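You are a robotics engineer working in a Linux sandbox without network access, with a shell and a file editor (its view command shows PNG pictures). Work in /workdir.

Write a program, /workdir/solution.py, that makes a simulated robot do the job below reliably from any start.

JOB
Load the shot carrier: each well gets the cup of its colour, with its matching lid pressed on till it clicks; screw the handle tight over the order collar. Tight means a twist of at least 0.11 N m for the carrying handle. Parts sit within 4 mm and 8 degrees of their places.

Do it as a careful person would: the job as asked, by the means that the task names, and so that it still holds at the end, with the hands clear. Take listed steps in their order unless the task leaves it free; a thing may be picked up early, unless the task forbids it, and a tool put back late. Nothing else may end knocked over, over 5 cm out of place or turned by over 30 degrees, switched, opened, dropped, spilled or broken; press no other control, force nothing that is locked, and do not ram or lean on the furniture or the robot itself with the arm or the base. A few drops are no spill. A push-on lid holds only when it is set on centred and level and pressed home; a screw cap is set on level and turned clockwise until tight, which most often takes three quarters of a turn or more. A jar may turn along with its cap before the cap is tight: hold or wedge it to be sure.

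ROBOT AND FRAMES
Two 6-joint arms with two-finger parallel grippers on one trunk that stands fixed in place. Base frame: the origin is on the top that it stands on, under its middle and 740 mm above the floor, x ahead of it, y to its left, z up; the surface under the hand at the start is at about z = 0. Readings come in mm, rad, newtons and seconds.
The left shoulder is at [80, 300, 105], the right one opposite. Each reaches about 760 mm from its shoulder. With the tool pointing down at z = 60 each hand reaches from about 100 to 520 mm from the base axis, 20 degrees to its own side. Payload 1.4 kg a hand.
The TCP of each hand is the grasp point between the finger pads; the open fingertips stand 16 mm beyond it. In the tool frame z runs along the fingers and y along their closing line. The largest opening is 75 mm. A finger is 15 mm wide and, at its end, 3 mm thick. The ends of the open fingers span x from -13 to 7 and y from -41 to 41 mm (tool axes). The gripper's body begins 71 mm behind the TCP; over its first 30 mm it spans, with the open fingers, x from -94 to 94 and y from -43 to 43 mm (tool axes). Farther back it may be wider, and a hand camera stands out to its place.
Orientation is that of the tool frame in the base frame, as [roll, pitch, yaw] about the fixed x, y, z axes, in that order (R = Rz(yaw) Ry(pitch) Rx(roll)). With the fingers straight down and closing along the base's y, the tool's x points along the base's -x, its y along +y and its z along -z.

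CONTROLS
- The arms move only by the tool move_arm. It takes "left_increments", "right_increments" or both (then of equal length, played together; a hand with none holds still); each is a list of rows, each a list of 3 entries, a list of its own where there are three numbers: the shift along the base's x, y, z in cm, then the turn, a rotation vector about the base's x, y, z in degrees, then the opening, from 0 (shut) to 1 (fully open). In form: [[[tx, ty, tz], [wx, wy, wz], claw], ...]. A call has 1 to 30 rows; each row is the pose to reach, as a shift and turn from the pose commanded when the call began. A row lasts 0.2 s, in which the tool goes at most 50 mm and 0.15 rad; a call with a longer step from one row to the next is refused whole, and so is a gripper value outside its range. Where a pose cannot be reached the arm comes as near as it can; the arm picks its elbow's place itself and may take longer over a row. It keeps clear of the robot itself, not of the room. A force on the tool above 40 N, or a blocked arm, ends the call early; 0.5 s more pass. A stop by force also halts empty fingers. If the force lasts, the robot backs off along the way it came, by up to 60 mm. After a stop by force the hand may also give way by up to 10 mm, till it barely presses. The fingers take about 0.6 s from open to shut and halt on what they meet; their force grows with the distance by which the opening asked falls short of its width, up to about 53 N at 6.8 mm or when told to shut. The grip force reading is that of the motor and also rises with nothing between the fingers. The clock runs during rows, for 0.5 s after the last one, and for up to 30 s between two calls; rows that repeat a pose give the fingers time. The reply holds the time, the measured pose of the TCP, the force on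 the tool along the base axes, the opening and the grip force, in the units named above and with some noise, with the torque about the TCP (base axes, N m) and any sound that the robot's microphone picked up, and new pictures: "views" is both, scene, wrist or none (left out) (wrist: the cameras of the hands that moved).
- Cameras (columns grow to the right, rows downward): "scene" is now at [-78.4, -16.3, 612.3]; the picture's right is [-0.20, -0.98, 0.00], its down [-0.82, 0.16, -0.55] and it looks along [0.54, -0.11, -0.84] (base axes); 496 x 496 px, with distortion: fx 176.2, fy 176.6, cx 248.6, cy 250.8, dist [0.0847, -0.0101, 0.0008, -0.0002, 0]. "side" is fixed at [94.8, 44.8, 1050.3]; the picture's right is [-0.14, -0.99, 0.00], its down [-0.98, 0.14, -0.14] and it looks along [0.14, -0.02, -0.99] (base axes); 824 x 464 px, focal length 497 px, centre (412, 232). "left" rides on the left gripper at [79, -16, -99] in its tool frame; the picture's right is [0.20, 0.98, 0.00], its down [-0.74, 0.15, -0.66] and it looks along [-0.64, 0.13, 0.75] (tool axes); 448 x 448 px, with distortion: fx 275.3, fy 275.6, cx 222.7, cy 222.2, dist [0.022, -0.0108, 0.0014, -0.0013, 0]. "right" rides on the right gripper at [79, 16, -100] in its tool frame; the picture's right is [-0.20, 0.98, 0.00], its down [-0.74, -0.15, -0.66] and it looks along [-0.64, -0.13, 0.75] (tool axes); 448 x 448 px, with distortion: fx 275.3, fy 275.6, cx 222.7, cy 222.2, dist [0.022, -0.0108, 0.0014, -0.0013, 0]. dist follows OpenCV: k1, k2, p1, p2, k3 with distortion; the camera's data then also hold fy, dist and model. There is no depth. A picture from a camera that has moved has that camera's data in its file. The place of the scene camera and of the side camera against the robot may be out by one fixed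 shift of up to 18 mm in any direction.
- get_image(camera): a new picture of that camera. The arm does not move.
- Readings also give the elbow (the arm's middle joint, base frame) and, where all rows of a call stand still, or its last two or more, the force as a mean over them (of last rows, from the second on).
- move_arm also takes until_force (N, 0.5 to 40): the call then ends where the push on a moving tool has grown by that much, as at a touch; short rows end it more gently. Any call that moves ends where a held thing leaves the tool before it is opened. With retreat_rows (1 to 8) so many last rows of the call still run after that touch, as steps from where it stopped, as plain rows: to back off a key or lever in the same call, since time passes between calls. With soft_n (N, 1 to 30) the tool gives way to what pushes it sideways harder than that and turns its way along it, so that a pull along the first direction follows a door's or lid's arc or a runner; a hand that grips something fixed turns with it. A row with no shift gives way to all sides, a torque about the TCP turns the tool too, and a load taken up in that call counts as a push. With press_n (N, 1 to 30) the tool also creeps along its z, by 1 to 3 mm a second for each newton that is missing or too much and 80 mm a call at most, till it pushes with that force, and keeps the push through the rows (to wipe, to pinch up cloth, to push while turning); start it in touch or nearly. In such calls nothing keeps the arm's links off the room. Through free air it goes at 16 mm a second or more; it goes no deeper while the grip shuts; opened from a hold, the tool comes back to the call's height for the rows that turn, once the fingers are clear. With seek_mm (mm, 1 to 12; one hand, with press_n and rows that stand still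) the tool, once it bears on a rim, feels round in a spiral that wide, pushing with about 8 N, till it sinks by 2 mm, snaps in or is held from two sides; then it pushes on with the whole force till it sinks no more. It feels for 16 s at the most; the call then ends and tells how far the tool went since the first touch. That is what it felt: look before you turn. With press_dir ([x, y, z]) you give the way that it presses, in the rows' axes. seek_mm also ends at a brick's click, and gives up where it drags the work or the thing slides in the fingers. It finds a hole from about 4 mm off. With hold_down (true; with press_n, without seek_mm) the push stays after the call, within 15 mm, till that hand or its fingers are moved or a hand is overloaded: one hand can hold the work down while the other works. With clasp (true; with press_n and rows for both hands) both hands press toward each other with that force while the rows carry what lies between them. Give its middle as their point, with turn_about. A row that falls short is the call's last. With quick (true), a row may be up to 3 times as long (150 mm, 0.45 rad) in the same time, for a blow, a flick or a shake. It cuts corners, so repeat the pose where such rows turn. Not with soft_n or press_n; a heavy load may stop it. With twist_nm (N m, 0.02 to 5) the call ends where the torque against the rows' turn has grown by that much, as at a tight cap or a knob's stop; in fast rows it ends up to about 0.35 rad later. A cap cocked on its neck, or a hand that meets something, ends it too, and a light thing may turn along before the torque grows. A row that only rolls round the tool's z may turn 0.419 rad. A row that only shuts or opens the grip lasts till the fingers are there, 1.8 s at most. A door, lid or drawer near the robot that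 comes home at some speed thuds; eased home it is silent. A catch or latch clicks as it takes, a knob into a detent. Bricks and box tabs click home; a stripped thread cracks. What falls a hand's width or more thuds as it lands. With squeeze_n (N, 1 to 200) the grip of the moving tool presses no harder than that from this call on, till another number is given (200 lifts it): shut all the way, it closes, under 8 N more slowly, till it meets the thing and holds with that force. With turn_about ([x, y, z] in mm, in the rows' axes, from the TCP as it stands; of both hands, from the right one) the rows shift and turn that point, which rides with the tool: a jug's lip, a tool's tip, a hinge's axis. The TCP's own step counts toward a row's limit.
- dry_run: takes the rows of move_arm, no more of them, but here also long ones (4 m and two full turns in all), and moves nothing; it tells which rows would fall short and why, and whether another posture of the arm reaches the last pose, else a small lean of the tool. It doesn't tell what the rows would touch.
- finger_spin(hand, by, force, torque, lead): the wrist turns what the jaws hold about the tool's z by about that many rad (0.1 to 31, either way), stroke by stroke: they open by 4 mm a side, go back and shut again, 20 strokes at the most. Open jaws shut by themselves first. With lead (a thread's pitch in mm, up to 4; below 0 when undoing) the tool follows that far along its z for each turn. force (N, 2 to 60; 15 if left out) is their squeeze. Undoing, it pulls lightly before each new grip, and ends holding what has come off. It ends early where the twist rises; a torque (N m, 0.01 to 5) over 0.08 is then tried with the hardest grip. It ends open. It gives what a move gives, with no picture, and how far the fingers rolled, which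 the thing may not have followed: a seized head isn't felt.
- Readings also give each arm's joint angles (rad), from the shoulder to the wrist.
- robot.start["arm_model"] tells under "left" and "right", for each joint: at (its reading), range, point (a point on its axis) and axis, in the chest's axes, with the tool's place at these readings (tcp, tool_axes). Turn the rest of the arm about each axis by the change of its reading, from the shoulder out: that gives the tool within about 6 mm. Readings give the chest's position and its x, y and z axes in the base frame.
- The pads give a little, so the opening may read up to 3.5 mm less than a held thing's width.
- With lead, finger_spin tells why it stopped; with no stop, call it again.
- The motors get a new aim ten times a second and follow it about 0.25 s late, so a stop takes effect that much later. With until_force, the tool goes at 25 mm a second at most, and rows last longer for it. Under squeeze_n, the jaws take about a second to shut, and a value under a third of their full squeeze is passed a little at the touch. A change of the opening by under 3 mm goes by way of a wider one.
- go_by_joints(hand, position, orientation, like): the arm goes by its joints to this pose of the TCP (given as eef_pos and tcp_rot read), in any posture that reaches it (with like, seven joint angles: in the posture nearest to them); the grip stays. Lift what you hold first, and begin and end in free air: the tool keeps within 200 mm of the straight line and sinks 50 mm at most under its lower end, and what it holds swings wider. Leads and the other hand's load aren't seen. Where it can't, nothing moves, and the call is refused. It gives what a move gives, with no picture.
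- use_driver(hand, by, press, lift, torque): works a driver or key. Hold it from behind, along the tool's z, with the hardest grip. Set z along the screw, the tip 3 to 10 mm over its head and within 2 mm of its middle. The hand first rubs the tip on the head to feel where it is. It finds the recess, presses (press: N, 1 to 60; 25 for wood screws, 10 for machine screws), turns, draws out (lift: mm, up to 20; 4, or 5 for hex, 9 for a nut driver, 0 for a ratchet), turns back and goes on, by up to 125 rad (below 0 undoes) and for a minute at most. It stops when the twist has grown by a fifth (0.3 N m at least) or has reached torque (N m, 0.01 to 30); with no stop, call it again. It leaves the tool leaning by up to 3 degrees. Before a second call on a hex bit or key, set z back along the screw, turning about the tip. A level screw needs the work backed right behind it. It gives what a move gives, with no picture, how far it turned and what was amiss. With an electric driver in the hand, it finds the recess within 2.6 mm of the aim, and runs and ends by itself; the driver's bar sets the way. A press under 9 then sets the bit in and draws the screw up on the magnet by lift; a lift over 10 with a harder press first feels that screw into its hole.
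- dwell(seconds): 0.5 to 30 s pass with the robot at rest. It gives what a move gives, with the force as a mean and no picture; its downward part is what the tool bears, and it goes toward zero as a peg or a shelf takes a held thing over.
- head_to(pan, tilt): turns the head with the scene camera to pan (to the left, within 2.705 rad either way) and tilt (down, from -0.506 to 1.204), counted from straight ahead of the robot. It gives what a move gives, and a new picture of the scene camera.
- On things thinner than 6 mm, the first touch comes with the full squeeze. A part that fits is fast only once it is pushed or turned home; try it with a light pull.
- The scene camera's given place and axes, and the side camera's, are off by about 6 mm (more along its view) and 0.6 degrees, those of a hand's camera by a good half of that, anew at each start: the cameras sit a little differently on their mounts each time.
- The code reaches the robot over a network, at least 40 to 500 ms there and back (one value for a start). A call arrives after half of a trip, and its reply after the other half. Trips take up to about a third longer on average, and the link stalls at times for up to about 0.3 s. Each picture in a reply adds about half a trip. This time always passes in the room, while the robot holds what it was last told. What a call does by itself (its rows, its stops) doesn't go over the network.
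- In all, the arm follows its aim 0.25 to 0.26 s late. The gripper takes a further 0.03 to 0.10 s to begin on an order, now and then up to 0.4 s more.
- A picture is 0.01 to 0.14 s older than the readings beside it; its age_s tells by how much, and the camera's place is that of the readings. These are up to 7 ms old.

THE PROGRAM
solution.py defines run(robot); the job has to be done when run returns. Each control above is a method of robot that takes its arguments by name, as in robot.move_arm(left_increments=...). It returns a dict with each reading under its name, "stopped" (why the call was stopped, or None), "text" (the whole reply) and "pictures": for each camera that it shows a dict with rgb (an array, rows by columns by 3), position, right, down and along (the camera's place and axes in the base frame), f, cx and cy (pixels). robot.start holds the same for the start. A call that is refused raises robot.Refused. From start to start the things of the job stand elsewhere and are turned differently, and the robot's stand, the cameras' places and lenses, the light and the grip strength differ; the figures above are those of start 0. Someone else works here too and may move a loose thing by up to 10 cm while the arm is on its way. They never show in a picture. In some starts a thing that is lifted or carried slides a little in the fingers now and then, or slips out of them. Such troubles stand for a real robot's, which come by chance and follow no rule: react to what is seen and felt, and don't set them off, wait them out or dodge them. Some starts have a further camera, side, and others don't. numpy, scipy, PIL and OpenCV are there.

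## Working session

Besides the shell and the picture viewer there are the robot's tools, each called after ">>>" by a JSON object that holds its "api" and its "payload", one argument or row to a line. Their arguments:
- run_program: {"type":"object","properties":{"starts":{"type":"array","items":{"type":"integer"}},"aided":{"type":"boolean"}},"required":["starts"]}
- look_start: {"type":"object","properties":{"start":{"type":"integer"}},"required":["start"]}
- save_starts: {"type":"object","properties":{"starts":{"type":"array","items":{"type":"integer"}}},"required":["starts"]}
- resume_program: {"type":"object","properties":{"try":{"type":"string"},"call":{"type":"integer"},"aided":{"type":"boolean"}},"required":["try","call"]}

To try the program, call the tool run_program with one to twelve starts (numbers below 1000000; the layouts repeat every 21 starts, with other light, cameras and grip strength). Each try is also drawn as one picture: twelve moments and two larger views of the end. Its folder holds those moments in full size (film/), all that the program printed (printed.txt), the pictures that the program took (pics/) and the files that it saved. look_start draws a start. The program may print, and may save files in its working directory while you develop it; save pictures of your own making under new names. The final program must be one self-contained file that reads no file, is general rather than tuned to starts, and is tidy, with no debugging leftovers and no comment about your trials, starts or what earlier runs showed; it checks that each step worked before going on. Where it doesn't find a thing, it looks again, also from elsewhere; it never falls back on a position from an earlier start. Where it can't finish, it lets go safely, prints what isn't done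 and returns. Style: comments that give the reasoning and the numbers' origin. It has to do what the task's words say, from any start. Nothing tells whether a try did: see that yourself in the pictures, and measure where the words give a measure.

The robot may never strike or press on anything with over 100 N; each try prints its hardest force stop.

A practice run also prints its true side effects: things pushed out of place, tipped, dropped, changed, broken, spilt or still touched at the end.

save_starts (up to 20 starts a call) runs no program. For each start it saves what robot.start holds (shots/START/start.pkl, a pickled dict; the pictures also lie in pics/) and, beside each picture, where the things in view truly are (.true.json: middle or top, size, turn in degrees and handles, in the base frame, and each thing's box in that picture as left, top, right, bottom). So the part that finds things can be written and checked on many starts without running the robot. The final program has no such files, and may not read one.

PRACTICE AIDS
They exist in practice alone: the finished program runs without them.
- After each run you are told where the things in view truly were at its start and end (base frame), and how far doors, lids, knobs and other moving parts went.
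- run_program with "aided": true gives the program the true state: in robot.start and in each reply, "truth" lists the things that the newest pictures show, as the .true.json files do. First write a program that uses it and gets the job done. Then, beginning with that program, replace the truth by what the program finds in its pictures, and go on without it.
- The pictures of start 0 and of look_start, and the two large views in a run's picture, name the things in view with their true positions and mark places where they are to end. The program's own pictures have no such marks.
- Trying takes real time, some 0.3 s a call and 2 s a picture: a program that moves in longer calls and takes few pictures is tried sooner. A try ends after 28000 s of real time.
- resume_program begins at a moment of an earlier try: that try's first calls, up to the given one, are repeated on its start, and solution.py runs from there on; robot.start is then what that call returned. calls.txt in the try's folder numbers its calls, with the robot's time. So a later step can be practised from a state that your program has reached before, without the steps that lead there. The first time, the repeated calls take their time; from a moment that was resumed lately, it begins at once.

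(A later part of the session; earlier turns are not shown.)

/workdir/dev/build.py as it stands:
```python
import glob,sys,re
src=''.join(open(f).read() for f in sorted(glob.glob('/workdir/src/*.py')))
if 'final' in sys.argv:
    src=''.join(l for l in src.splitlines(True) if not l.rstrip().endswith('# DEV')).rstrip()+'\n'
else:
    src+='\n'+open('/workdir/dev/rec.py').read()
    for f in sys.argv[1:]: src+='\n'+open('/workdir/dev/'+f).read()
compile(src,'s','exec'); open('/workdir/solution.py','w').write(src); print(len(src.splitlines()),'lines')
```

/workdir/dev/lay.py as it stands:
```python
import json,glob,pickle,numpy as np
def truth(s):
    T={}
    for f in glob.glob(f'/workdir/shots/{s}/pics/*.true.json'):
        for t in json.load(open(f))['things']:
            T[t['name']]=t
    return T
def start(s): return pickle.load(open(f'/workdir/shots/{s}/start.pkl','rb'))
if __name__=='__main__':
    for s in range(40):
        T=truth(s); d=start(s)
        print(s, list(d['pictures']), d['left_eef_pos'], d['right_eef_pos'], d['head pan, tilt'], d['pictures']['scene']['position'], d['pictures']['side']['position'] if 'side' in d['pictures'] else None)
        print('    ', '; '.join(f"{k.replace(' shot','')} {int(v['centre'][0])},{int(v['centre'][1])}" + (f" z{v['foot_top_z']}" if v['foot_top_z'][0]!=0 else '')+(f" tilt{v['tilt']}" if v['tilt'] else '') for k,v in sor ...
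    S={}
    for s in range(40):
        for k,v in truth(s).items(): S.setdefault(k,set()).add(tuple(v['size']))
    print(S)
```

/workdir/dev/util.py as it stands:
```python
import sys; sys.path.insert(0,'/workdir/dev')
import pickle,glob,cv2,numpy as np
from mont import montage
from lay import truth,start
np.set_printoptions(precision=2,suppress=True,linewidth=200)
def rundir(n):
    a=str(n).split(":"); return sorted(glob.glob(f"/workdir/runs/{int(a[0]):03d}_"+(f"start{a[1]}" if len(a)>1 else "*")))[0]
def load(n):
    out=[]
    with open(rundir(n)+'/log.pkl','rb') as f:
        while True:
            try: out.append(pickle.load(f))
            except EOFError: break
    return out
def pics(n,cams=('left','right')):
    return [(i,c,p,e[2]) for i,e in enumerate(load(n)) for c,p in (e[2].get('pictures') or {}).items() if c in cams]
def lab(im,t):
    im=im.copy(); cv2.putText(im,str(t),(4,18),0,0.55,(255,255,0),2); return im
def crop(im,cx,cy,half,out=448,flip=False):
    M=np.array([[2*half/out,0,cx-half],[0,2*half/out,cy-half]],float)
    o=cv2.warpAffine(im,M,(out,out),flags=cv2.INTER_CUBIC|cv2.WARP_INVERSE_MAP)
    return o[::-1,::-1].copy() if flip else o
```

>>> {"api": "run_program", "payload": {
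  "starts": [3024,3025,3026,3027,3028,3029,3030,3031,3032,3033,3034,3035]
}}

```text
start 3024: the program ran to its end; ended at 1068 s after 439 calls; force stops 0; side effects: none; picture: runs/052_start3024/film.png
truly, at the start (base frame, mm): shot carrier middle [400.0, -102.0, 25.0], turned -70.0 degrees; green shot cup middle [301.0, 46.0, 26.0], turned 18.0 degrees; yellow shot cup middle [203.0, 221.0, 26.0], turned -10.0 degrees; red shot cup middle [218.0, -145.0, 26.0], turned 55.0 degrees; order collar middle [402.0, -263.0, 10.0], turned -35.0 degrees; green shot lid middle [426.0, -465.0, 6.0], turned -27.0 degrees; yellow shot lid middle [207.0, 45.0, 6.0], turned -46.0 degrees; red shot lid middle [588.0, -286.0, 6.0], turned 3.0 degrees; carrying handle middle [248.0, -291.0, 52.0], turned 93.0 degrees; blue shot cup middle [420.0, 230.0, 26.0], turned -90.0 degrees; blue shot lid middle [400.0, -330.0, 6.0], turned -90.0 degrees; leaflet middle [644.0, 41.0, 133.0], turned -91.0 degrees
truly, at the end (base frame, mm): shot carrier middle [399.0, -107.0, 25.0], turned -76.0 degrees; green shot cup middle [383.0, -154.0, 42.0], turned -18.0 degrees; yellow shot cup middle [446.0, -96.0, 42.0], turned -113.0 degrees; red shot cup middle [363.0, -70.0, 42.0], turned 41.0 degrees; order collar middle [399.0, -107.0, 26.0], turned -18.0 degrees; green shot lid middle [383.0, -154.0, 66.0], turned 14.0 degrees; yellow shot lid middle [446.0, -96.0, 66.0], turned -90.0 degrees; red shot lid middle [363.0, -70.0, 66.0], turned 31.0 degrees; carrying handle middle [399.0, -107.0, 88.0], turned 174.0 degrees; blue shot lid middle [400.0, -330.0, 6.0], turned -90.0 degrees; blue shot cup middle [420.0, 230.0, 26.0], turned -90.0 degrees
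The carrier is loaded: each lid clicked, and the handle took 0.20 N m.

start 3025: the program ran to its end; ended at 1368 s after 545 calls; force stops 0; side effects: none; picture: runs/052_start3025/film.png
truly, at the start (base frame, mm): shot carrier middle [415.0, -53.0, 25.0], turned -169.0 degrees; green shot cup middle [600.0, 57.0, 26.0], turned -107.0 degrees; yellow shot cup middle [767.0, 37.0, 26.0], turned -104.0 degrees; red shot cup middle [511.0, -194.0, 26.0], turned -122.0 degrees; order collar middle [309.0, -210.0, 10.0], turned 114.0 degrees; green shot lid middle [255.0, 5.0, 6.0], turned -146.0 degrees; yellow shot lid middle [276.0, 154.0, 6.0], turned -166.0 degrees; red shot lid middle [76.0, -123.0, 6.0], turned -44.0 degrees; carrying handle middle [87.0, -160.0, 52.0], turned 127.0 degrees; leaflet middle [444.0, -357.0, 133.0], turned -180.0 degrees; blue shot lid middle [170.0, -100.0, 6.0], turned 180.0 degrees; blue shot cup middle [730.0, -120.0, 26.0], turned 180.0 degrees
truly, at the end (base frame, mm): shot carrier middle [413.0, -50.0, 25.0], turned -172.0 degrees; green shot cup middle [366.0, -31.0, 42.0], turned -133.0 degrees; yellow shot cup middle [419.0, -100.0, 42.0], turned -102.0 degrees; red shot cup middle [453.0, -19.0, 42.0], turned -102.0 degrees; order collar middle [413.0, -50.0, 26.0], turned 166.0 degrees; green shot lid middle [366.0, -31.0, 66.0], turned -166.0 degrees; yellow shot lid middle [419.0, -100.0, 66.0], turned 155.0 degrees; red shot lid middle [453.0, -19.0, 66.0], turned -71.0 degrees; carrying handle middle [413.0, -50.0, 88.0], turned 148.0 degrees; blue shot lid middle [170.0, -100.0, 6.0], turned 180.0 degrees; leaflet middle [444.0, -357.0, 133.0], turned -180.0 degrees
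The carrier is loaded: each lid clicked, and the handle took 0.23 N m.

start 3026: the program ran to its end; ended at 961 s after 444 calls; force stops 0; side effects: none; picture: runs/052_start3026/film.png
truly, at the start (base frame, mm): shot carrier middle [402.0, -62.0, 25.0], turned -76.0 degrees; green shot cup middle [183.0, -126.0, 26.0], turned 92.0 degrees; yellow shot cup middle [398.0, 135.0, 26.0], turned 12.0 degrees; red shot cup middle [336.0, 215.0, 26.0], turned -108.0 degrees; order collar middle [413.0, -248.0, 10.0], turned -150.0 degrees; green shot lid middle [274.0, 133.0, 6.0], turned -95.0 degrees; yellow shot lid middle [226.0, -233.0, 6.0], turned -86.0 degrees; red shot lid middle [254.0, -338.0, 6.0], turned 111.0 degrees; carrying handle middle [143.0, -219.0, 52.0], turned -147.0 degrees; blue shot cup middle [420.0, 230.0, 26.0], turned -90.0 degrees; blue shot lid middle [400.0, -330.0, 6.0], turned -90.0 degrees; leaflet middle [630.0, 2.0, 133.0], turned -89.0 degrees
truly, at the end (base frame, mm): shot carrier middle [402.0, -61.0, 25.0], turned -76.0 degrees; green shot cup middle [387.0, -109.0, 42.0], turned 77.0 degrees; yellow shot cup middle [450.0, -50.0, 42.0], turned -4.0 degrees; red shot cup middle [367.0, -26.0, 42.0], turned -138.0 degrees; order collar middle [403.0, -62.0, 26.0], turned -104.0 degrees; green shot lid middle [387.0, -109.0, 66.0], turned -129.0 degrees; yellow shot lid middle [450.0, -50.0, 66.0], turned -15.0 degrees; red shot lid middle [367.0, -26.0, 66.0], turned 124.0 degrees; carrying handle middle [402.0, -61.0, 88.0], turned -120.0 degrees; blue shot lid middle [400.0, -330.0, 6.0], turned -90.0 degrees; blue shot cup middle [420.0, 230.0, 26.0], turned -90.0 degrees
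The carrier is loaded: each lid clicked, and the handle took 0.29 N m.

start 3027: the program ran to its end; ended at 948 s after 413 calls; force stops 0; side effects: none; picture: runs/052_start3027/film.png
truly, at the start (base frame, mm): shot carrier middle [286.0, -36.0, 25.0], turned -88.0 degrees; green shot cup middle [149.0, -158.0, 26.0], turned 46.0 degrees; yellow shot cup middle [348.0, 106.0, 26.0], turned -14.0 degrees; red shot cup middle [184.0, 196.0, 26.0], turned -65.0 degrees; order collar middle [480.0, -283.0, 10.0], turned 122.0 degrees; green shot lid middle [423.0, -110.0, 6.0], turned 126.0 degrees; yellow shot lid middle [203.0, 106.0, 6.0], turned -135.0 degrees; red shot lid middle [300.0, -191.0, 6.0], turned -25.0 degrees; carrying handle middle [129.0, 9.0, 52.0], turned 97.0 degrees; blue shot cup middle [370.0, 280.0, 26.0], turned -90.0 degrees; blue shot lid middle [350.0, -280.0, 6.0], turned -90.0 degrees; leaflet middle [598.0, 15.0, 133.0], turned -93.0 degrees
truly, at the end (base frame, mm): shot carrier middle [280.0, -33.0, 25.0], turned -94.0 degrees; green shot cup middle [251.0, -75.0, 42.0], turned 91.0 degrees; yellow shot cup middle [329.0, -36.0, 42.0], turned -38.0 degrees; red shot cup middle [258.0, 11.0, 42.0], turned -129.0 degrees; order collar middle [281.0, -33.0, 26.0], turned 153.0 degrees; green shot lid middle [251.0, -75.0, 66.0], turned 133.0 degrees; yellow shot lid middle [329.0, -36.0, 66.0], turned -135.0 degrees; red shot lid middle [258.0, 11.0, 66.0], turned 2.0 degrees; carrying handle middle [280.0, -33.0, 88.0], turned 105.0 degrees; blue shot lid middle [350.0, -280.0, 6.0], turned -90.0 degrees; blue shot cup middle [370.0, 280.0, 26.0], turned -90.0 degrees
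Trouble with the green lid: the green lid is not where it was.
The carrier is loaded: each lid clicked, and the handle took 0.18 N m.

start 3028: the program ran to its end; ended at 975 s after 434 calls; force stops 0; side effects: none; picture: runs/052_start3028/film.png
truly, at the start (base frame, mm): shot carrier middle [439.0, -59.0, 25.0], turned -6.0 degrees; green shot cup middle [417.0, 92.0, 26.0], turned 56.0 degrees; yellow shot cup middle [245.0, 185.0, 26.0], turned -129.0 degrees; red shot cup middle [254.0, 46.0, 26.0], turned 100.0 degrees; order collar middle [480.0, -342.0, 10.0], turned 73.0 degrees; green shot lid middle [599.0, -378.0, 6.0], turned -5.0 degrees; yellow shot lid middle [342.0, -219.0, 6.0], turned 64.0 degrees; red shot lid middle [256.0, -97.0, 6.0], turned -156.0 degrees; carrying handle middle [314.0, -20.0, 52.0], turned 172.0 degrees; blue shot lid middle [400.0, -380.0, 6.0], turned -90.0 degrees; blue shot cup middle [420.0, 180.0, 26.0], turned -90.0 degrees; leaflet middle [658.0, -87.0, 133.0], turned -88.0 degrees
truly, at the end (base frame, mm): shot carrier middle [439.0, -59.0, 25.0], turned -6.0 degrees; green shot cup middle [478.0, -88.0, 42.0], turned 57.0 degrees; yellow shot cup middle [444.0, -10.0, 42.0], turned -151.0 degrees; red shot cup middle [394.0, -79.0, 42.0], turned 43.0 degrees; order collar middle [439.0, -60.0, 26.0], turned -179.0 degrees; green shot lid middle [478.0, -88.0, 66.0], turned 30.0 degrees; yellow shot lid middle [444.0, -10.0, 66.0], turned 85.0 degrees; red shot lid middle [394.0, -79.0, 66.0], turned -168.0 degrees; carrying handle middle [439.0, -59.0, 88.0], turned -173.0 degrees; blue shot lid middle [400.0, -380.0, 6.0], turned -90.0 degrees; blue shot cup middle [420.0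, 180.0, 26.0], turned -90.0 degrees
The carrier is loaded: each lid clicked, and the handle took 0.32 N m.

start 3029: the program ran to its end; ended at 1066 s after 486 calls; force stops 0; side effects: none; picture: runs/052_start3029/film.png
truly, at the start (base frame, mm): shot carrier middle [409.0, -107.0, 25.0], turned -175.0 degrees; green shot cup middle [203.0, 260.0, 26.0], turned -137.0 degrees; yellow shot cup middle [372.0, 101.0, 26.0], turned -25.0 degrees; red shot cup middle [279.0, 159.0, 26.0], turned -108.0 degrees; order collar middle [313.0, -285.0, 10.0], turned 11.0 degrees; green shot lid middle [492.0, 99.0, 6.0], turned -19.0 degrees; yellow shot lid middle [268.0, -162.0, 6.0], turned 174.0 degrees; red shot lid middle [475.0, -363.0, 6.0], turned 89.0 degrees; carrying handle middle [299.0, -428.0, 52.0], turned -15.0 degrees; blue shot cup middle [420.0, 230.0, 26.0], turned -90.0 degrees; blue shot lid middle [400.0, -330.0, 6.0], turned -90.0 degrees; leaflet middle [660.0, -72.0, 133.0], turned -92.0 degrees
truly, at the end (base frame, mm): shot carrier middle [393.0, -77.0, 25.0], turned -150.0 degrees; green shot cup middle [342.0, -77.0, 42.0], turned 174.0 degrees; yellow shot cup middle [417.0, -121.0, 42.0], turned -32.0 degrees; red shot cup middle [417.0, -34.0, 42.0], turned -141.0 degrees; order collar middle [393.0, -77.0, 26.0], turned 28.0 degrees; green shot lid middle [342.0, -77.0, 66.0], turned -42.0 degrees; yellow shot lid middle [417.0, -121.0, 66.0], turned 165.0 degrees; red shot lid middle [417.0, -34.0, 66.0], turned 133.0 degrees; carrying handle middle [393.0, -77.0, 88.0], turned 83.0 degrees; blue shot lid middle [400.0, -330.0, 6.0], turned -90.0 degrees; blue shot cup middle [420.0, 230.0, 26.0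], turned -90.0 degrees
Trouble with the red cup: the red cup does not go into its seat.
The carrier is loaded: each lid clicked, and the handle took 0.24 N m.

start 3030: the program ran to its end; ended at 1030 s after 419 calls; force stops 0; side effects: none; picture: runs/052_start3030/film.png
truly, at the start (base frame, mm): shot carrier middle [273.0, 0.0, 25.0], turned 45.0 degrees; green shot cup middle [72.0, 144.0, 26.0], turned 123.0 degrees; yellow shot cup middle [226.0, 195.0, 26.0], turned -153.0 degrees; red shot cup middle [375.0, 190.0, 26.0], turned 138.0 degrees; order collar middle [484.0, -222.0, 10.0], turned 115.0 degrees; green shot lid middle [490.0, -382.0, 6.0], turned -119.0 degrees; yellow shot lid middle [267.0, -191.0, 6.0], turned -163.0 degrees; red shot lid middle [237.0, -329.0, 6.0], turned 25.0 degrees; carrying handle middle [443.0, 99.0, 52.0], turned -93.0 degrees; blue shot cup middle [370.0, 280.0, 26.0], turned -90.0 degrees; blue shot lid middle [350.0, -280.0, 6.0], turned -90.0 degrees; leaflet middle [608.0, 29.0, 133.0], turned -92.0 degrees
truly, at the end (base frame, mm): shot carrier middle [275.0, 1.0, 25.0], turned 41.0 degrees; green shot cup middle [323.0, 11.0, 42.0], turned 125.0 degrees; yellow shot cup middle [241.0, 38.0, 42.0], turned 166.0 degrees; red shot cup middle [258.0, -46.0, 42.0], turned 103.0 degrees; order collar middle [275.0, 2.0, 26.0], turned 157.0 degrees; green shot lid middle [323.0, 11.0, 66.0], turned -60.0 degrees; yellow shot lid middle [241.0, 38.0, 66.0], turned -132.0 degrees; red shot lid middle [258.0, -46.0, 66.0], turned 115.0 degrees; carrying handle middle [275.0, 1.0, 88.0], turned -85.0 degrees; blue shot lid middle [350.0, -280.0, 6.0], turned -90.0 degrees; blue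 shot cup middle [370.0, 280.0, 26.0], turned -90.0 degrees
The carrier is loaded: each lid clicked, and the handle took 0.26 N m.

start 3031: the program ran to its end; ended at 955 s after 428 calls; force stops 0; side effects: none; picture: runs/052_start3031/film.png
truly, at the start (base frame, mm): shot carrier middle [251.0, 144.0, 25.0], turned 17.0 degrees; green shot cup middle [164.0, -151.0, 26.0], turned 113.0 degrees; yellow shot cup middle [270.0, -47.0, 26.0], turned -114.0 degrees; red shot cup middle [451.0, 175.0, 26.0], turned 117.0 degrees; order collar middle [348.0, -33.0, 10.0], turned 61.0 degrees; green shot lid middle [460.0, 47.0, 6.0], turned -162.0 degrees; yellow shot lid middle [236.0, -304.0, 6.0], turned -11.0 degrees; red shot lid middle [367.0, -170.0, 6.0], turned -132.0 degrees; carrying handle middle [273.0, -206.0, 52.0], turned -94.0 degrees; blue shot cup middle [420.0, 280.0, 26.0], turned -90.0 degrees; blue shot lid middle [400.0, -280.0, 6.0], turned -90.0 degrees; leaflet middle [658.0, -16.0, 133.0], turned -91.0 degrees
truly, at the end (base frame, mm): shot carrier middle [251.0, 144.0, 25.0], turned 17.0 degrees; green shot cup middle [300.0, 133.0, 42.0], turned -171.0 degrees; yellow shot cup middle [236.0, 192.0, 42.0], turned -61.0 degrees; red shot cup middle [217.0, 108.0, 42.0], turned 63.0 degrees; order collar middle [252.0, 144.0, 26.0], turned 55.0 degrees; green shot lid middle [300.0, 133.0, 66.0], turned -165.0 degrees; yellow shot lid middle [236.0, 192.0, 66.0], turned 14.0 degrees; red shot lid middle [217.0, 108.0, 66.0], turned -45.0 degrees; carrying handle middle [251.0, 144.0, 88.0], turned 28.0 degrees; blue shot cup middle [420.0, 280.0, 26.0], turned -90.0 degrees; blue shot lid middle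 [400.0, -280.0, 6.0], turned -90.0 degrees
Trouble with the collar: the collar is not where it was.
The carrier is loaded: each lid clicked, and the handle took 0.31 N m.

start 3032: the program ran to its end; ended at 967 s after 424 calls; force stops 0; side effects: none; picture: runs/052_start3032/film.png
truly, at the start (base frame, mm): shot carrier middle [439.0, 121.0, 25.0], turned -49.0 degrees; green shot cup middle [327.0, 36.0, 26.0], turned -6.0 degrees; yellow shot cup middle [320.0, 230.0, 26.0], turned 175.0 degrees; red shot cup middle [423.0, 347.0, 26.0], turned 84.0 degrees; order collar middle [332.0, -88.0, 10.0], turned 16.0 degrees; green shot lid middle [230.0, -84.0, 6.0], turned -111.0 degrees; yellow shot lid middle [202.0, 137.0, 6.0], turned -136.0 degrees; red shot lid middle [110.0, 99.0, 6.0], turned -64.0 degrees; carrying handle middle [51.0, -136.0, 52.0], turned -106.0 degrees; blue shot lid middle [191.0, -163.0, 6.0], turned -135.0 degrees; blue shot cup middle [601.0, 219.0, 26.0], turned -135.0 degrees; leaflet middle [566.0, -117.0, 133.0], turned -138.0 degrees
truly, at the end (base frame, mm): shot carrier middle [439.0, 123.0, 25.0], turned -51.0 degrees; green shot cup middle [448.0, 73.0, 42.0], turned 9.0 degrees; yellow shot cup middle [478.0, 155.0, 42.0], turned 172.0 degrees; red shot cup middle [393.0, 140.0, 42.0], turned 47.0 degrees; order collar middle [440.0, 123.0, 26.0], turned 108.0 degrees; green shot lid middle [448.0, 73.0, 66.0], turned -77.0 degrees; yellow shot lid middle [478.0, 155.0, 66.0], turned -125.0 degrees; red shot lid middle [393.0, 140.0, 66.0], turned -34.0 degrees; carrying handle middle [439.0, 123.0, 88.0], turned 43.0 degrees; blue shot lid middle [191.0, -163.0, 6.0], turned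 -135.0 degrees; blue shot cup middle [601.0, 219.0, 26.0], turned -135.0 degrees
The carrier is loaded: each lid clicked, and the handle took 0.26 N m.

start 3033: the program ran to its end; ended at 984 s after 411 calls; force stops 0; side effects: none; picture: runs/052_start3033/film.png
truly, at the start (base frame, mm): shot carrier middle [173.0, 41.0, 25.0], turned -60.0 degrees; green shot cup middle [363.0, 114.0, 26.0], turned 12.0 degrees; yellow shot cup middle [346.0, -60.0, 26.0], turned -73.0 degrees; red shot cup middle [470.0, 191.0, 26.0], turned 73.0 degrees; order collar middle [488.0, 46.0, 10.0], turned -8.0 degrees; green shot lid middle [580.0, -279.0, 6.0], turned 94.0 degrees; yellow shot lid middle [438.0, -58.0, 6.0], turned 79.0 degrees; red shot lid middle [207.0, -206.0, 6.0], turned 157.0 degrees; carrying handle middle [430.0, 22.0, 52.0], turned -53.0 degrees; blue shot cup middle [420.0, 330.0, 26.0], turned -90.0 degrees; blue shot lid middle [400.0, -230.0, 6.0], turned -90.0 degrees; leaflet middle [659.0, 60.0, 133.0], turned -90.0 degrees
truly, at the end (base frame, mm): shot carrier middle [173.0, 40.0, 25.0], turned -61.0 degrees; green shot cup middle [171.0, -11.0, 42.0], turned -30.0 degrees; yellow shot cup middle [216.0, 64.0, 42.0], turned -47.0 degrees; red shot cup middle [130.0, 66.0, 42.0], turned 8.0 degrees; order collar middle [172.0, 40.0, 26.0], turned -137.0 degrees; green shot lid middle [171.0, -11.0, 66.0], turned 159.0 degrees; yellow shot lid middle [216.0, 64.0, 66.0], turned 62.0 degrees; red shot lid middle [130.0, 66.0, 66.0], turned -125.0 degrees; carrying handle middle [173.0, 40.0, 88.0], turned -48.0 degrees; blue shot cup middle [420.0, 330.0, 26.0], turned -90.0 degrees; blue shot lid middle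 [400.0, -230.0, 6.0], turned -90.0 degrees
The carrier is loaded: each lid clicked, and the handle took 0.35 N m.

start 3034: the program ran to its end; ended at 998 s after 444 calls; force stops 0; side effects: none; picture: runs/052_start3034/film.png
truly, at the start (base frame, mm): shot carrier middle [369.0, -18.0, 25.0], turned -81.0 degrees; green shot cup middle [290.0, 161.0, 26.0], turned 18.0 degrees; yellow shot cup middle [196.0, 89.0, 26.0], turned -2.0 degrees; red shot cup middle [403.0, 150.0, 26.0], turned 26.0 degrees; order collar middle [274.0, -190.0, 10.0], turned -35.0 degrees; green shot lid middle [270.0, -325.0, 6.0], turned -33.0 degrees; yellow shot lid middle [365.0, -207.0, 6.0], turned -16.0 degrees; red shot lid middle [128.0, -96.0, 6.0], turned 106.0 degrees; carrying handle middle [517.0, -69.0, 52.0], turned -127.0 degrees; blue shot cup middle [420.0, 230.0, 26.0], turned -90.0 degrees; blue shot lid middle [400.0, -330.0, 6.0], turned -90.0 degrees; leaflet middle [659.0, -40.0, 133.0], turned -90.0 degrees
truly, at the end (base frame, mm): shot carrier middle [369.0, -19.0, 25.0], turned -83.0 degrees; green shot cup middle [349.0, -64.0, 42.0], turned -4.0 degrees; yellow shot cup middle [418.0, -14.0, 42.0], turned -38.0 degrees; red shot cup middle [339.0, 21.0, 42.0], turned 32.0 degrees; order collar middle [369.0, -19.0, 26.0], turned -23.0 degrees; green shot lid middle [349.0, -64.0, 66.0], turned 23.0 degrees; yellow shot lid middle [418.0, -14.0, 66.0], turned 4.0 degrees; red shot lid middle [339.0, 21.0, 66.0], turned 139.0 degrees; carrying handle middle [369.0, -19.0, 88.0], turned -80.0 degrees; blue shot lid middle [400.0, -330.0, 6.0], turned -90.0 degrees; blue shot cup middle [420.0, 230.0, 26.0], turned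 -90.0 degrees
The carrier is loaded: each lid clicked, and the handle took 0.25 N m.

start 3035: the program ran to its end; ended at 1198 s after 464 calls; force stops 0; side effects: none; picture: runs/052_start3035/film.png
truly, at the start (base frame, mm): shot carrier middle [342.0, -152.0, 25.0], turned 89.0 degrees; green shot cup middle [500.0, -37.0, 26.0], turned -65.0 degrees; yellow shot cup middle [152.0, 80.0, 26.0], turned 142.0 degrees; red shot cup middle [410.0, 22.0, 26.0], turned 158.0 degrees; order collar middle [361.0, -428.0, 10.0], turned 130.0 degrees; green shot lid middle [722.0, -398.0, 6.0], turned 97.0 degrees; yellow shot lid middle [307.0, -349.0, 6.0], turned 65.0 degrees; red shot lid middle [420.0, -398.0, 6.0], turned -51.0 degrees; carrying handle middle [535.0, -171.0, 52.0], turned -166.0 degrees; blue shot cup middle [276.0, 106.0, 26.0], turned -45.0 degrees; leaflet middle [634.0, 88.0, 133.0], turned -43.0 degrees; blue shot lid middle [658.0, -304.0, 6.0], turned -45.0 degrees
truly, at the end (base frame, mm): shot carrier middle [339.0, -150.0, 25.0], turned 85.0 degrees; green shot cup middle [368.0, -109.0, 42.0], turned -66.0 degrees; yellow shot cup middle [289.0, -145.0, 42.0], turned 96.0 degrees; red shot cup middle [359.0, -195.0, 42.0], turned 150.0 degrees; order collar middle [339.0, -150.0, 26.0], turned 109.0 degrees; green shot lid middle [368.0, -109.0, 66.0], turned 134.0 degrees; yellow shot lid middle [289.0, -145.0, 66.0], turned 106.0 degrees; red shot lid middle [359.0, -195.0, 66.0], turned -20.0 degrees; carrying handle middle [339.0, -150.0, 88.0], turned -116.0 degrees; blue shot cup middle [276.0, 106.0, 26.0], turned -45.0 degrees
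The carrier is loaded: each lid clicked, and the handle took 0.23 N m.
```

View /workdir/runs/052_start3029/film.png

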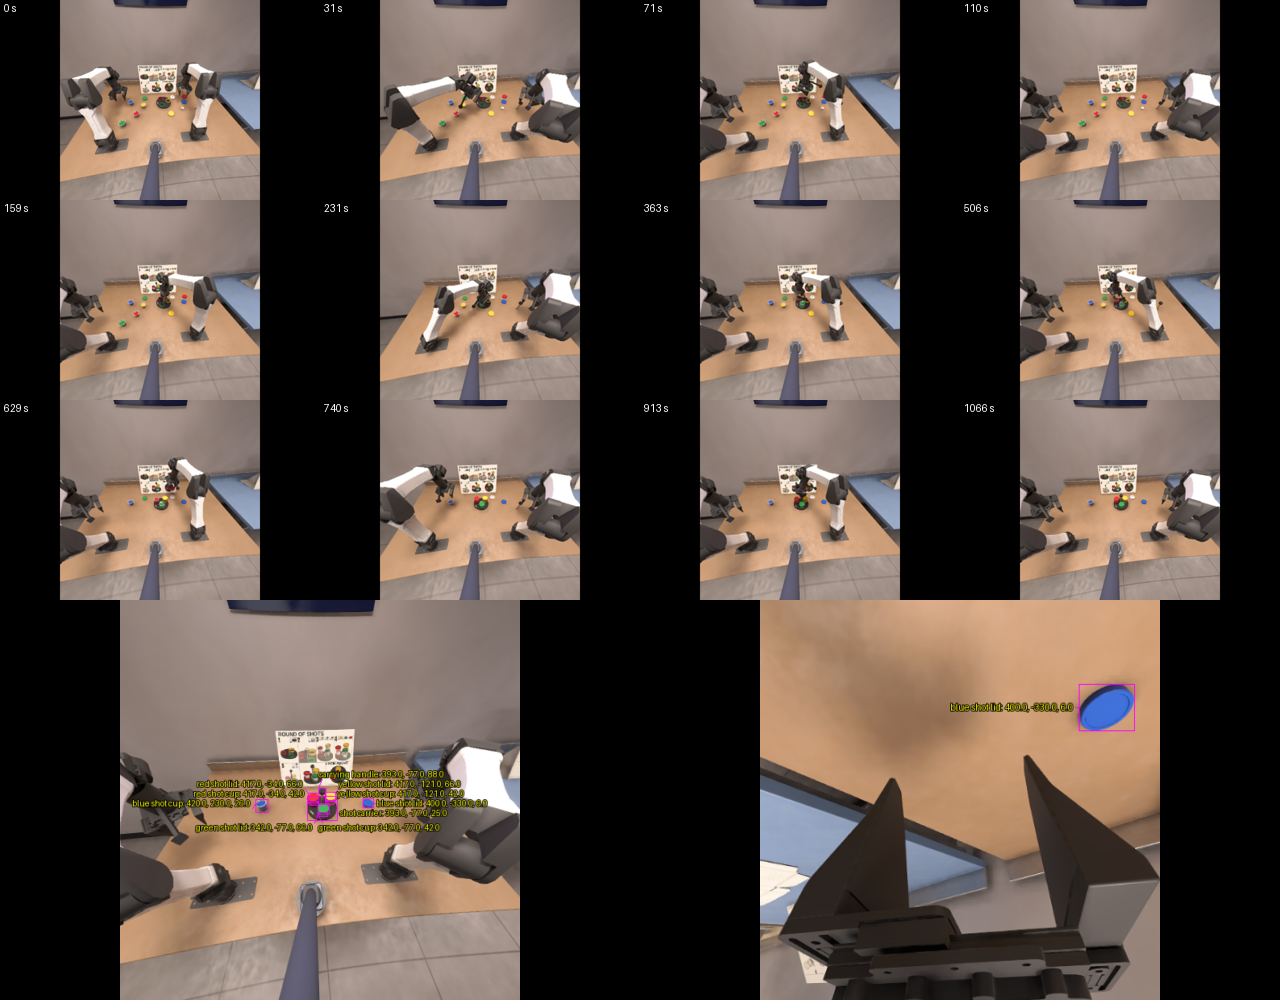

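```bash
cd /workdir/runs/052_start3029; ls; ls pics | wc -l; ls pics | grep png | tr '\n' ' ' | cut -c1-1500; head -5 calls.txt; sed -n 100,104p calls.txt | cut -c1-200
```

```text
calls.txt
film
film.png
pics
printed.txt
solution.py
380
000_left.png 000_right.png 000_scene.png 000_side.png 003_scene.png 007_scene.png 011_left.png 013_left.png 016_left.png 019_left.png 022_left.png 024_left.png 027_left.png 029_left.png 032_left.png 035_left.png 037_left.png 040_scene.png 043_right.png 045_right.png 048_right.png 051_right.png 054_right.png 056_right.png 059_right.png 061_right.png 064_right.png 067_right.png 069_right.png 072_scene.png 073_scene.png 076_left.png 078_left.png 081_left.png 085_right.png 088_right.png 090_right.png 094_right.png 097_right.png 099_right.png 101_right.png 104_right.png 110_right.png 114_left.png 116_left.png 119_left.png 122_left.png 126_left.png 128_left.png 134_left.png 141_right.png 143_right.png 145_right.png 150_right.png 153_right.png 156_right.png 158_right.png 160_right.png 162_right.png 165_right.png 169_right.png 171_right.png 174_right.png 176_right.png 178_right.png 180_right.png 185_right.png 187_right.png 189_right.png 191_right.png 194_right.png 196_right.png 200_right.png 203_right.png 205_right.png 207_right.png 209_right.png 211_right.png 226_left.png 228_left.png 231_left.png 236_right.png 238_right.png 241_right.png 244_right.png 246_right.png 248_right.png 254_right.png 256_right.png 258_right.png 260_right.png 263_right.png 266_right.png 268_right.png 270_right.png 275_right.png 277_right.png 280_right.png 282_right.png 285_right.png 287_right.png 289_right.png 299_right.png 301_right.png 303_right.png 305_right.png 308_right.png 312_right.png 314_right.png 
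1 1.6 s move_arm
2 2.8 s move_arm
3 2.8 s get_image
4 6.5 s move_arm
5 9.8 s move_arm
100 227.3 s move_arm
101 230.7 s move_arm
102 233.7 s move_arm
103 235.1 s move_arm
104 238.5 s move_arm
```

```bash
cd /workdir/dev; cat mont.py | head -20; python3 - <<'E'
from util import *
d='/workdir/runs/052_start3029/pics/'
ns=[141,143,145,150,153,156,158,160,162,165,169,171,174,176,178,180,185,187,189,191]
ims=[lab(cv2.resize(cv2.imread(d+f'{n}_right.png')[:320,64:384],(320,320)),n) for n in ns]
cv2.imwrite('/workdir/out/m.png',np.vstack([np.hstack(ims[i:i+5]) for i in range(0,20,5)]))
E
```

```text
import sys; sys.path.insert(0,'/workdir/dev')
from lay import *
import cv2
def montage(ims,cols,path):
    h=max(i.shape[0] for i in ims); w=max(i.shape[1] for i in ims)
    rows=(len(ims)+cols-1)//cols
    M=np.zeros((rows*h,cols*w,3),np.uint8)
    for k,i in enumerate(ims):
        M[(k//cols)*h:(k//cols)*h+i.shape[0],(k%cols)*w:(k%cols)*w+i.shape[1]]=i
    cv2.imwrite(path,M[:,:,::-1])
if __name__=='__main__':
    for g in range(4):
        ims=[]
        for s in range(g*6,min(21,g*6+6)):
            im=start(s)['pictures']['side']['rgb'].copy()
            cv2.putText(im,str(s),(5,25),0,0.8,(255,255,0),2); ims.append(im)
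        montage(ims,2,f'/workdir/out/side{g}.png')
```

View /workdir/out/m.png

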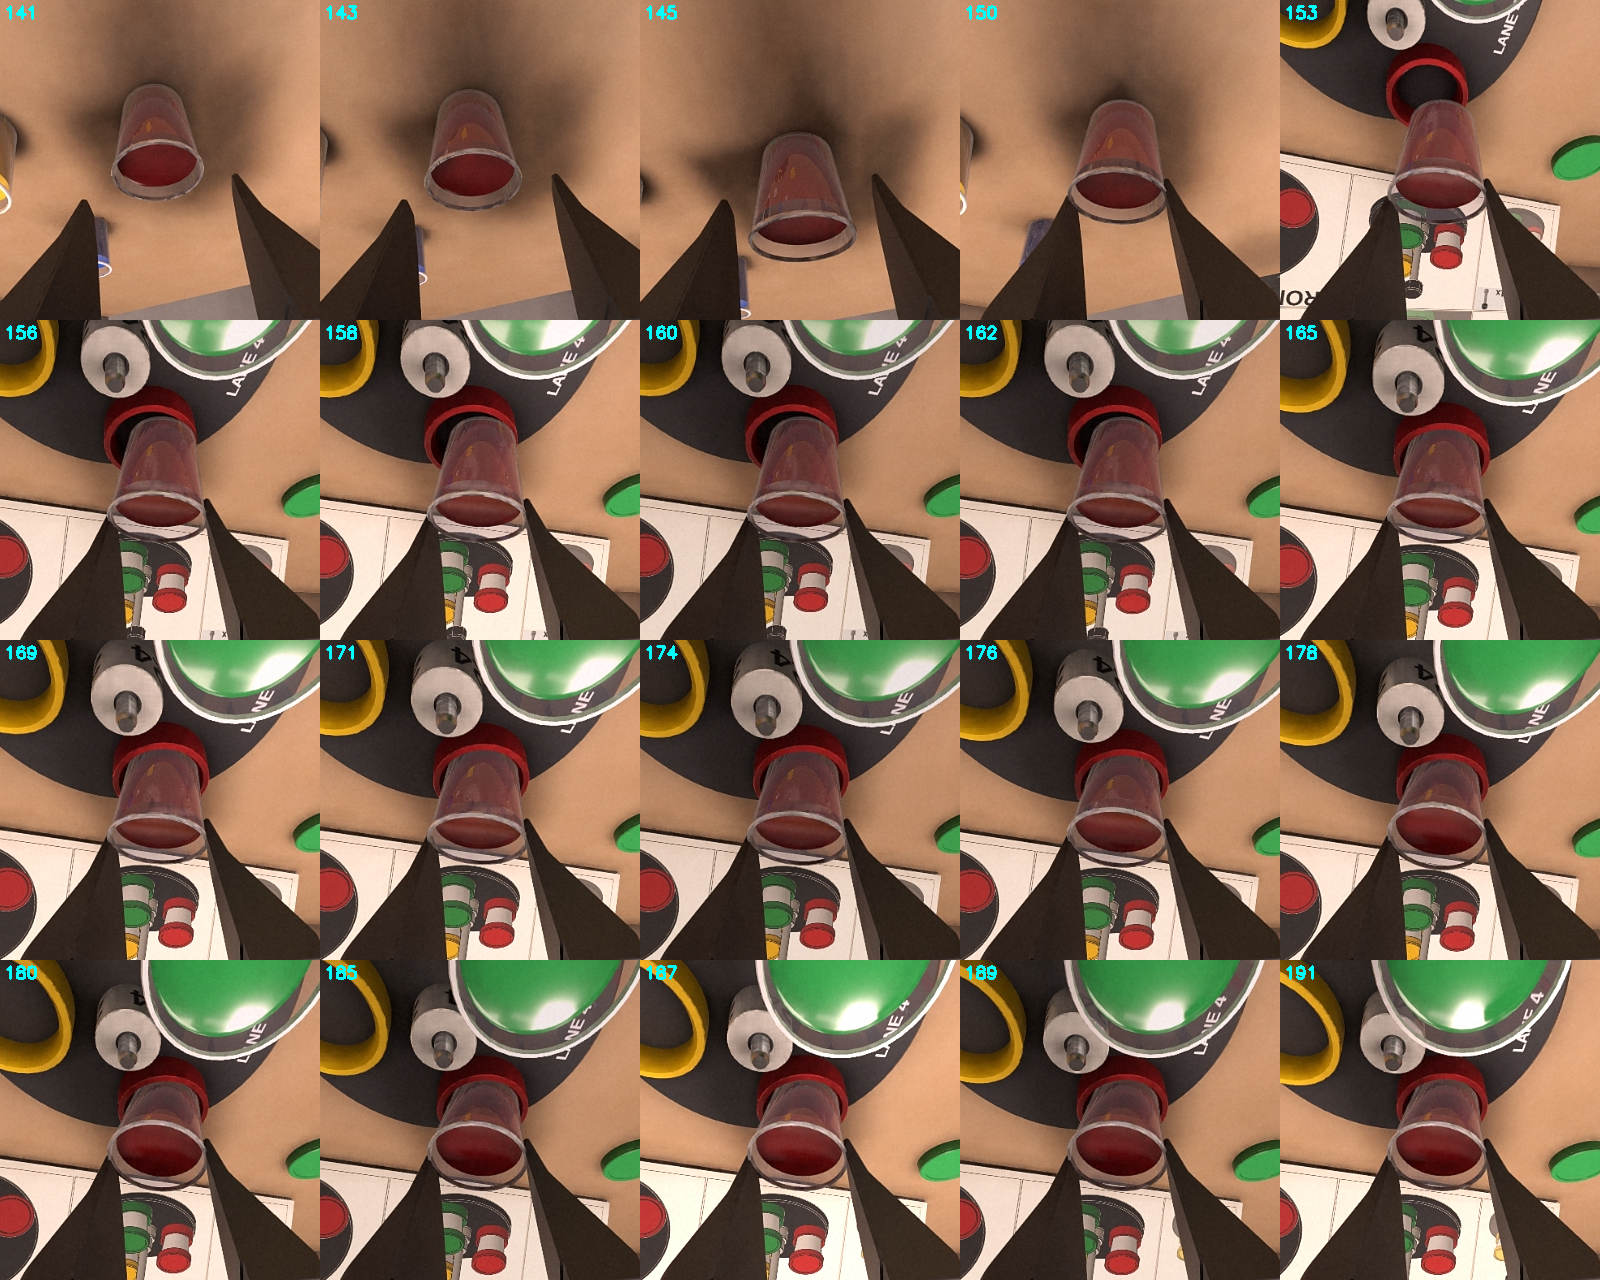

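```bash
cd /workdir/dev; python3 build.py
```

```text
2093 lines
```

>>> {"api": "run_program", "payload": {
  "starts": [3029],
  "aided": true
}}

```text
start 3029: the program ran to its end; ended at 923 s after 431 calls; force stops 0; side effects: none; picture: runs/053_start3029/film.png
truly, at the start (base frame, mm): shot carrier middle [409.0, -107.0, 25.0], turned -175.0 degrees; green shot cup middle [203.0, 260.0, 26.0], turned -137.0 degrees; yellow shot cup middle [372.0, 101.0, 26.0], turned -25.0 degrees; red shot cup middle [279.0, 159.0, 26.0], turned -108.0 degrees; order collar middle [313.0, -285.0, 10.0], turned 11.0 degrees; green shot lid middle [492.0, 99.0, 6.0], turned -19.0 degrees; yellow shot lid middle [268.0, -162.0, 6.0], turned 174.0 degrees; red shot lid middle [475.0, -363.0, 6.0], turned 89.0 degrees; carrying handle middle [299.0, -428.0, 52.0], turned -15.0 degrees; blue shot cup middle [420.0, 230.0, 26.0], turned -90.0 degrees; blue shot lid middle [400.0, -330.0, 6.0], turned -90.0 degrees; leaflet middle [660.0, -72.0, 133.0], turned -92.0 degrees
truly, at the end (base frame, mm): shot carrier middle [410.0, -107.0, 25.0], turned -175.0 degrees; green shot cup middle [364.0, -85.0, 42.0], turned 145.0 degrees; yellow shot cup middle [413.0, -156.0, 42.0], turned -54.0 degrees; red shot cup middle [450.0, -79.0, 42.0], turned -142.0 degrees; order collar middle [410.0, -107.0, 26.0], turned 6.0 degrees; green shot lid middle [364.0, -85.0, 66.0], turned -39.0 degrees; yellow shot lid middle [413.0, -156.0, 66.0], turned 163.0 degrees; red shot lid middle [450.0, -79.0, 66.0], turned 128.0 degrees; carrying handle middle [410.0, -107.0, 88.0], turned 78.0 degrees; blue shot lid middle [400.0, -330.0, 6.0], turned -90.0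 degrees; blue shot cup middle [420.0, 230.0, 26.0], turned -90.0 degrees
The carrier is loaded: each lid clicked, and the handle took 0.30 N m.
```

```bash
cd /workdir/dev; cp ../runs/052_start3029/solution.py ../solution.py; ./o 53 "settle|screw" | awk '/plan red cup/{p=1} p' | head -70 | cut -c1-150
```

```text
[108 245s] plan red cup 14.25 right 20.00 64.65 74.00 29.72
[113 267s] locate red cup 0.85 186 [2.3 1.6 2.4] [288.8 173.6 2.4] T[-4 -2 -2] t0
[115 271s] locate red cup 0.88 192 [-0.3 0. 0. ] [288.5 173.6 2.5] T[-4 -2 -2] t0
[117 275s] locate red cup 0.89 200 [0. 0.3 0.6] [288.5 173.9 3. ] T[-4 -2 -3] t0
[117 275s] grasp miss [-0.03 0.32 0.17]
[118 278s] gripped 47.30 14.90
[120 281s] grip red cup 47.30 0.80 176 [-0.3 0.2 0.7] [-0.8 -0.4 0.3] T[-4 -2 -3] t0
[123 290s] grip red cup 47.30 0.86 191 [-0. -0.1 0. ] [0.1 0.2 -0.1] T[-3 0 0] t0
[123 290s] carrier 0.86 285 [0.8 -0.2 0.9] [-0. -0.2 -0.3]
[123 290s] line up [2.1 -0.4 -62.8]
[125 294s] grip red cup 47.30 0.81 181 [0. 0. 0.1] [0.1 0.2 -0. ] T[-1 -1 0] t0
[125 294s] carrier 0.84 266 [-0.5 0.8 1.2] [-0.2 -0.4 -0.2]
[125 294s] line up [0.3 1.7 -16.8]
[127 298s] grip red cup 47.30 0.79 176 [-0.1 -0.1 0.1] [0. -0.1 -0. ] T[-2 -1 1] t0
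[127 298s] carrier 0.88 305 [-0.4 0.1 0.8] [-0.2 -0.4 -0. ]
[127 298s] line up [0.4 0.3 -22.3]
[128 302s] lowered to 7.00 [1.5 -0.3 8. ] [1.8, 0.6, -1.2] T[-1 0 8] t1
[129 305s] lowered to -3 [1.3 0. 0.1] [-1.1, -0.5, -1] T[-1 0 0] t1
[131 309s] let go red cup T[-2 1 -1] t0
[132 311s] carrier 0.78 380 [-0.3 -0. 1.2] [-0.3 -0.2 0.3]
[132 311s] seated? red cup 0.80 155 0.27 T[-1 1 -1] t0
[132 311s] plan yellow cup 14.02 right 20.00 52.42 74.00 22.21
[134 316s] locate yellow cup 0.84 187 [3.2 2.3 1.6] [380.3 116. 1.6] T[-2 -1 -2] t0
[136 320s] locate yellow cup 0.88 193 [1.1 -0.7 0.4] [381.4 115.3 2. ] T[-3 0 -2] t0
[138 325s] locate yellow cup 0.89 196 [-0.4 0.2 0. ] [381. 115.4 2. ] T[-2 0 -2] t0
[138 325s] grasp miss [0.37 0.76 0.37]
[139 328s] gripped 46.70 15.00
[141 330s] grip yellow cup 46.70 0.72 161 [-0.4 -0.4 1.5] [-0.1 -0.3 0. ] T[-4 -2 -1] t0
[143 338s] grip yellow cup 46.70 0.80 181 [0.5 0.2 -0.4] [-0.1 0.4 0. ] T[-2 0 0] t1
[143 338s] carrier 0.78 500 [0.6 -0.8 1.1] [-0.5 -0.2 -0.4]
[143 338s] line up [1.4 -0.4 -58.6]
[145 343s] grip yellow cup 46.70 0.79 176 [-0. 0. -0.1] [-0.1 -0. 0. ] T[-2 0 1] t0
[145 343s] carrier 0.78 355 [-0.1 -0.2 0.9] [-0.8 -0.2 0.1]
[145 343s] line up [1.9 -0.1 -19.4]
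[147 347s] grip yellow cup 46.70 0.77 173 [-0.1 -0.1 0.1] [0.1 0. -0. ] T[-2 -1 1] t0
[147 347s] carrier 0.74 345 [-0.1 -0.2 1. ] [-0.8 -0.2 -0.1]
[147 347s] line up [-0.3 0.6 -20.4]
[148 350s] lowered to 7.00 [0.4 -0.6 8.4] [-2.3, -0.2, -1.1] T[-2 -1 9] t1
[149 353s] lowered to -3 [1.6 0.2 -1.5] [-1.4, -0.9, -1.7] T[-1 0 -1] t1
[151 358s] let go yellow cup T[-2 -1 0] t0
[152 359s] carrier 0.68 487 [-0.6 1.5 0.2] [0.1 0.3 0.5]
[152 359s] seated? yellow cup 0.84 162 0.35 T[0 0 0] t0
[152 359s] plan yellow lid 17.85 right 15.00 33.72 75.00 22.24
[154 364s] locate yellow lid 0.94 72 [0. -0.1 -0.8] [274.8 -148.9 -0.8] T[0 1 1] t0
[156 368s] locate yellow lid 0.99 75 [0.2 0. 0. ] [275. -148.9 -0.7] T[0 1 1] t0
[158 373s] locate yellow lid 0.95 72 [0.2 -0.2 0.2] [275.2 -149.1 -0.5] T[-1 1 1] t0
[158 373s] grasp miss [-0.51 0.22 0.22]
[159 375s] gripped 54.60 31.20
[161 378s] grip yellow lid 54.60 0.92 72 [0.5 -0.3 -0.7] [-0.5 0.3 0.1] T[-1 2 -1] t0
[163 382s] grip yellow lid 54.60 0.91 51 [-0.4 -0.1 0.6] [-0.4 -0.6 0.2] T[-1 1 0] t1
[163 382s] carrier 0.74 428 [0.6 -1.3 0.9] [-0.6 -0.3 -0.6]
[163 382s] line up [-0.1 -1.4 -18.3]
[165 387s] grip yellow lid 54.60 0.85 45 [0.1 -0.1 -0.1] [-0. 0.1 0. ] T[-1 0 1] t1
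[165 387s] carrier 0.75 393 [-0.5 0.8 0.9] [-0.8 -0.2 0.3]
[165 387s] line up [0.2 1.3 -12.8]
[167 391s] grip yellow lid 54.60 0.89 48 [0.2 0.1 -0.1] [-0.1 -0.2 0. ] T[-1 1 0] t1
[167 391s] carrier 0.76 396 [0. -0.3 1. ] [-0.8 -0.3 -0.1]
[167 391s] line up [0.2 -0.5 -12.4]
[168 395s] lowered to -3 [0.8 0.1 -1. ] [-2.8, -0.7, 1.3] T[0 1 -1] t1
[169 397s] pressed 4.00 [0. 0. -1.4] [-1.2, -0.3, 2] T[-1 0 -1] t1
[170 400s] pressed 6.50 [-0.1 0.5 -1.9] [0.7, -1, 6.1] T[-1 0 -1] t1
[171 402s] pressed 9.00 [-0.4 0.1 -2.5] [-0.6, 0.2, 7.1] T[-1 0 -1] t1
[172 404s] pressed 11.50 [-0.6 -0. -3. ] [-0.1, -0.3, 10.1] T[-1 0 -2] t1
[173 407s] ! move_arm {heard: snap}
[173 407s] pressed 14.00 [-0.4 0.8 -3.9] [-0.4, -1.1, 11.4] T[0 0 -2] t1
[176 413s] let go yellow lid T[0 0 -1] t0
[177 414s] carrier 0.70 433 [0.2 -0.3 0.8] [-0.4 -0.2 -0.3]
[177 414s] seated? yellow lid 0.97 75 0.72 T[0 0 -1] t0
[177 414s] plan red lid 17.85 right 15.00 -8.77 75.00 29.63
[179 420s] locate red lid 0.95 74 [-1.1 -0.1 -0. ] [481.4 -349.2 -0. ] T[-2 -1 0] t0
```

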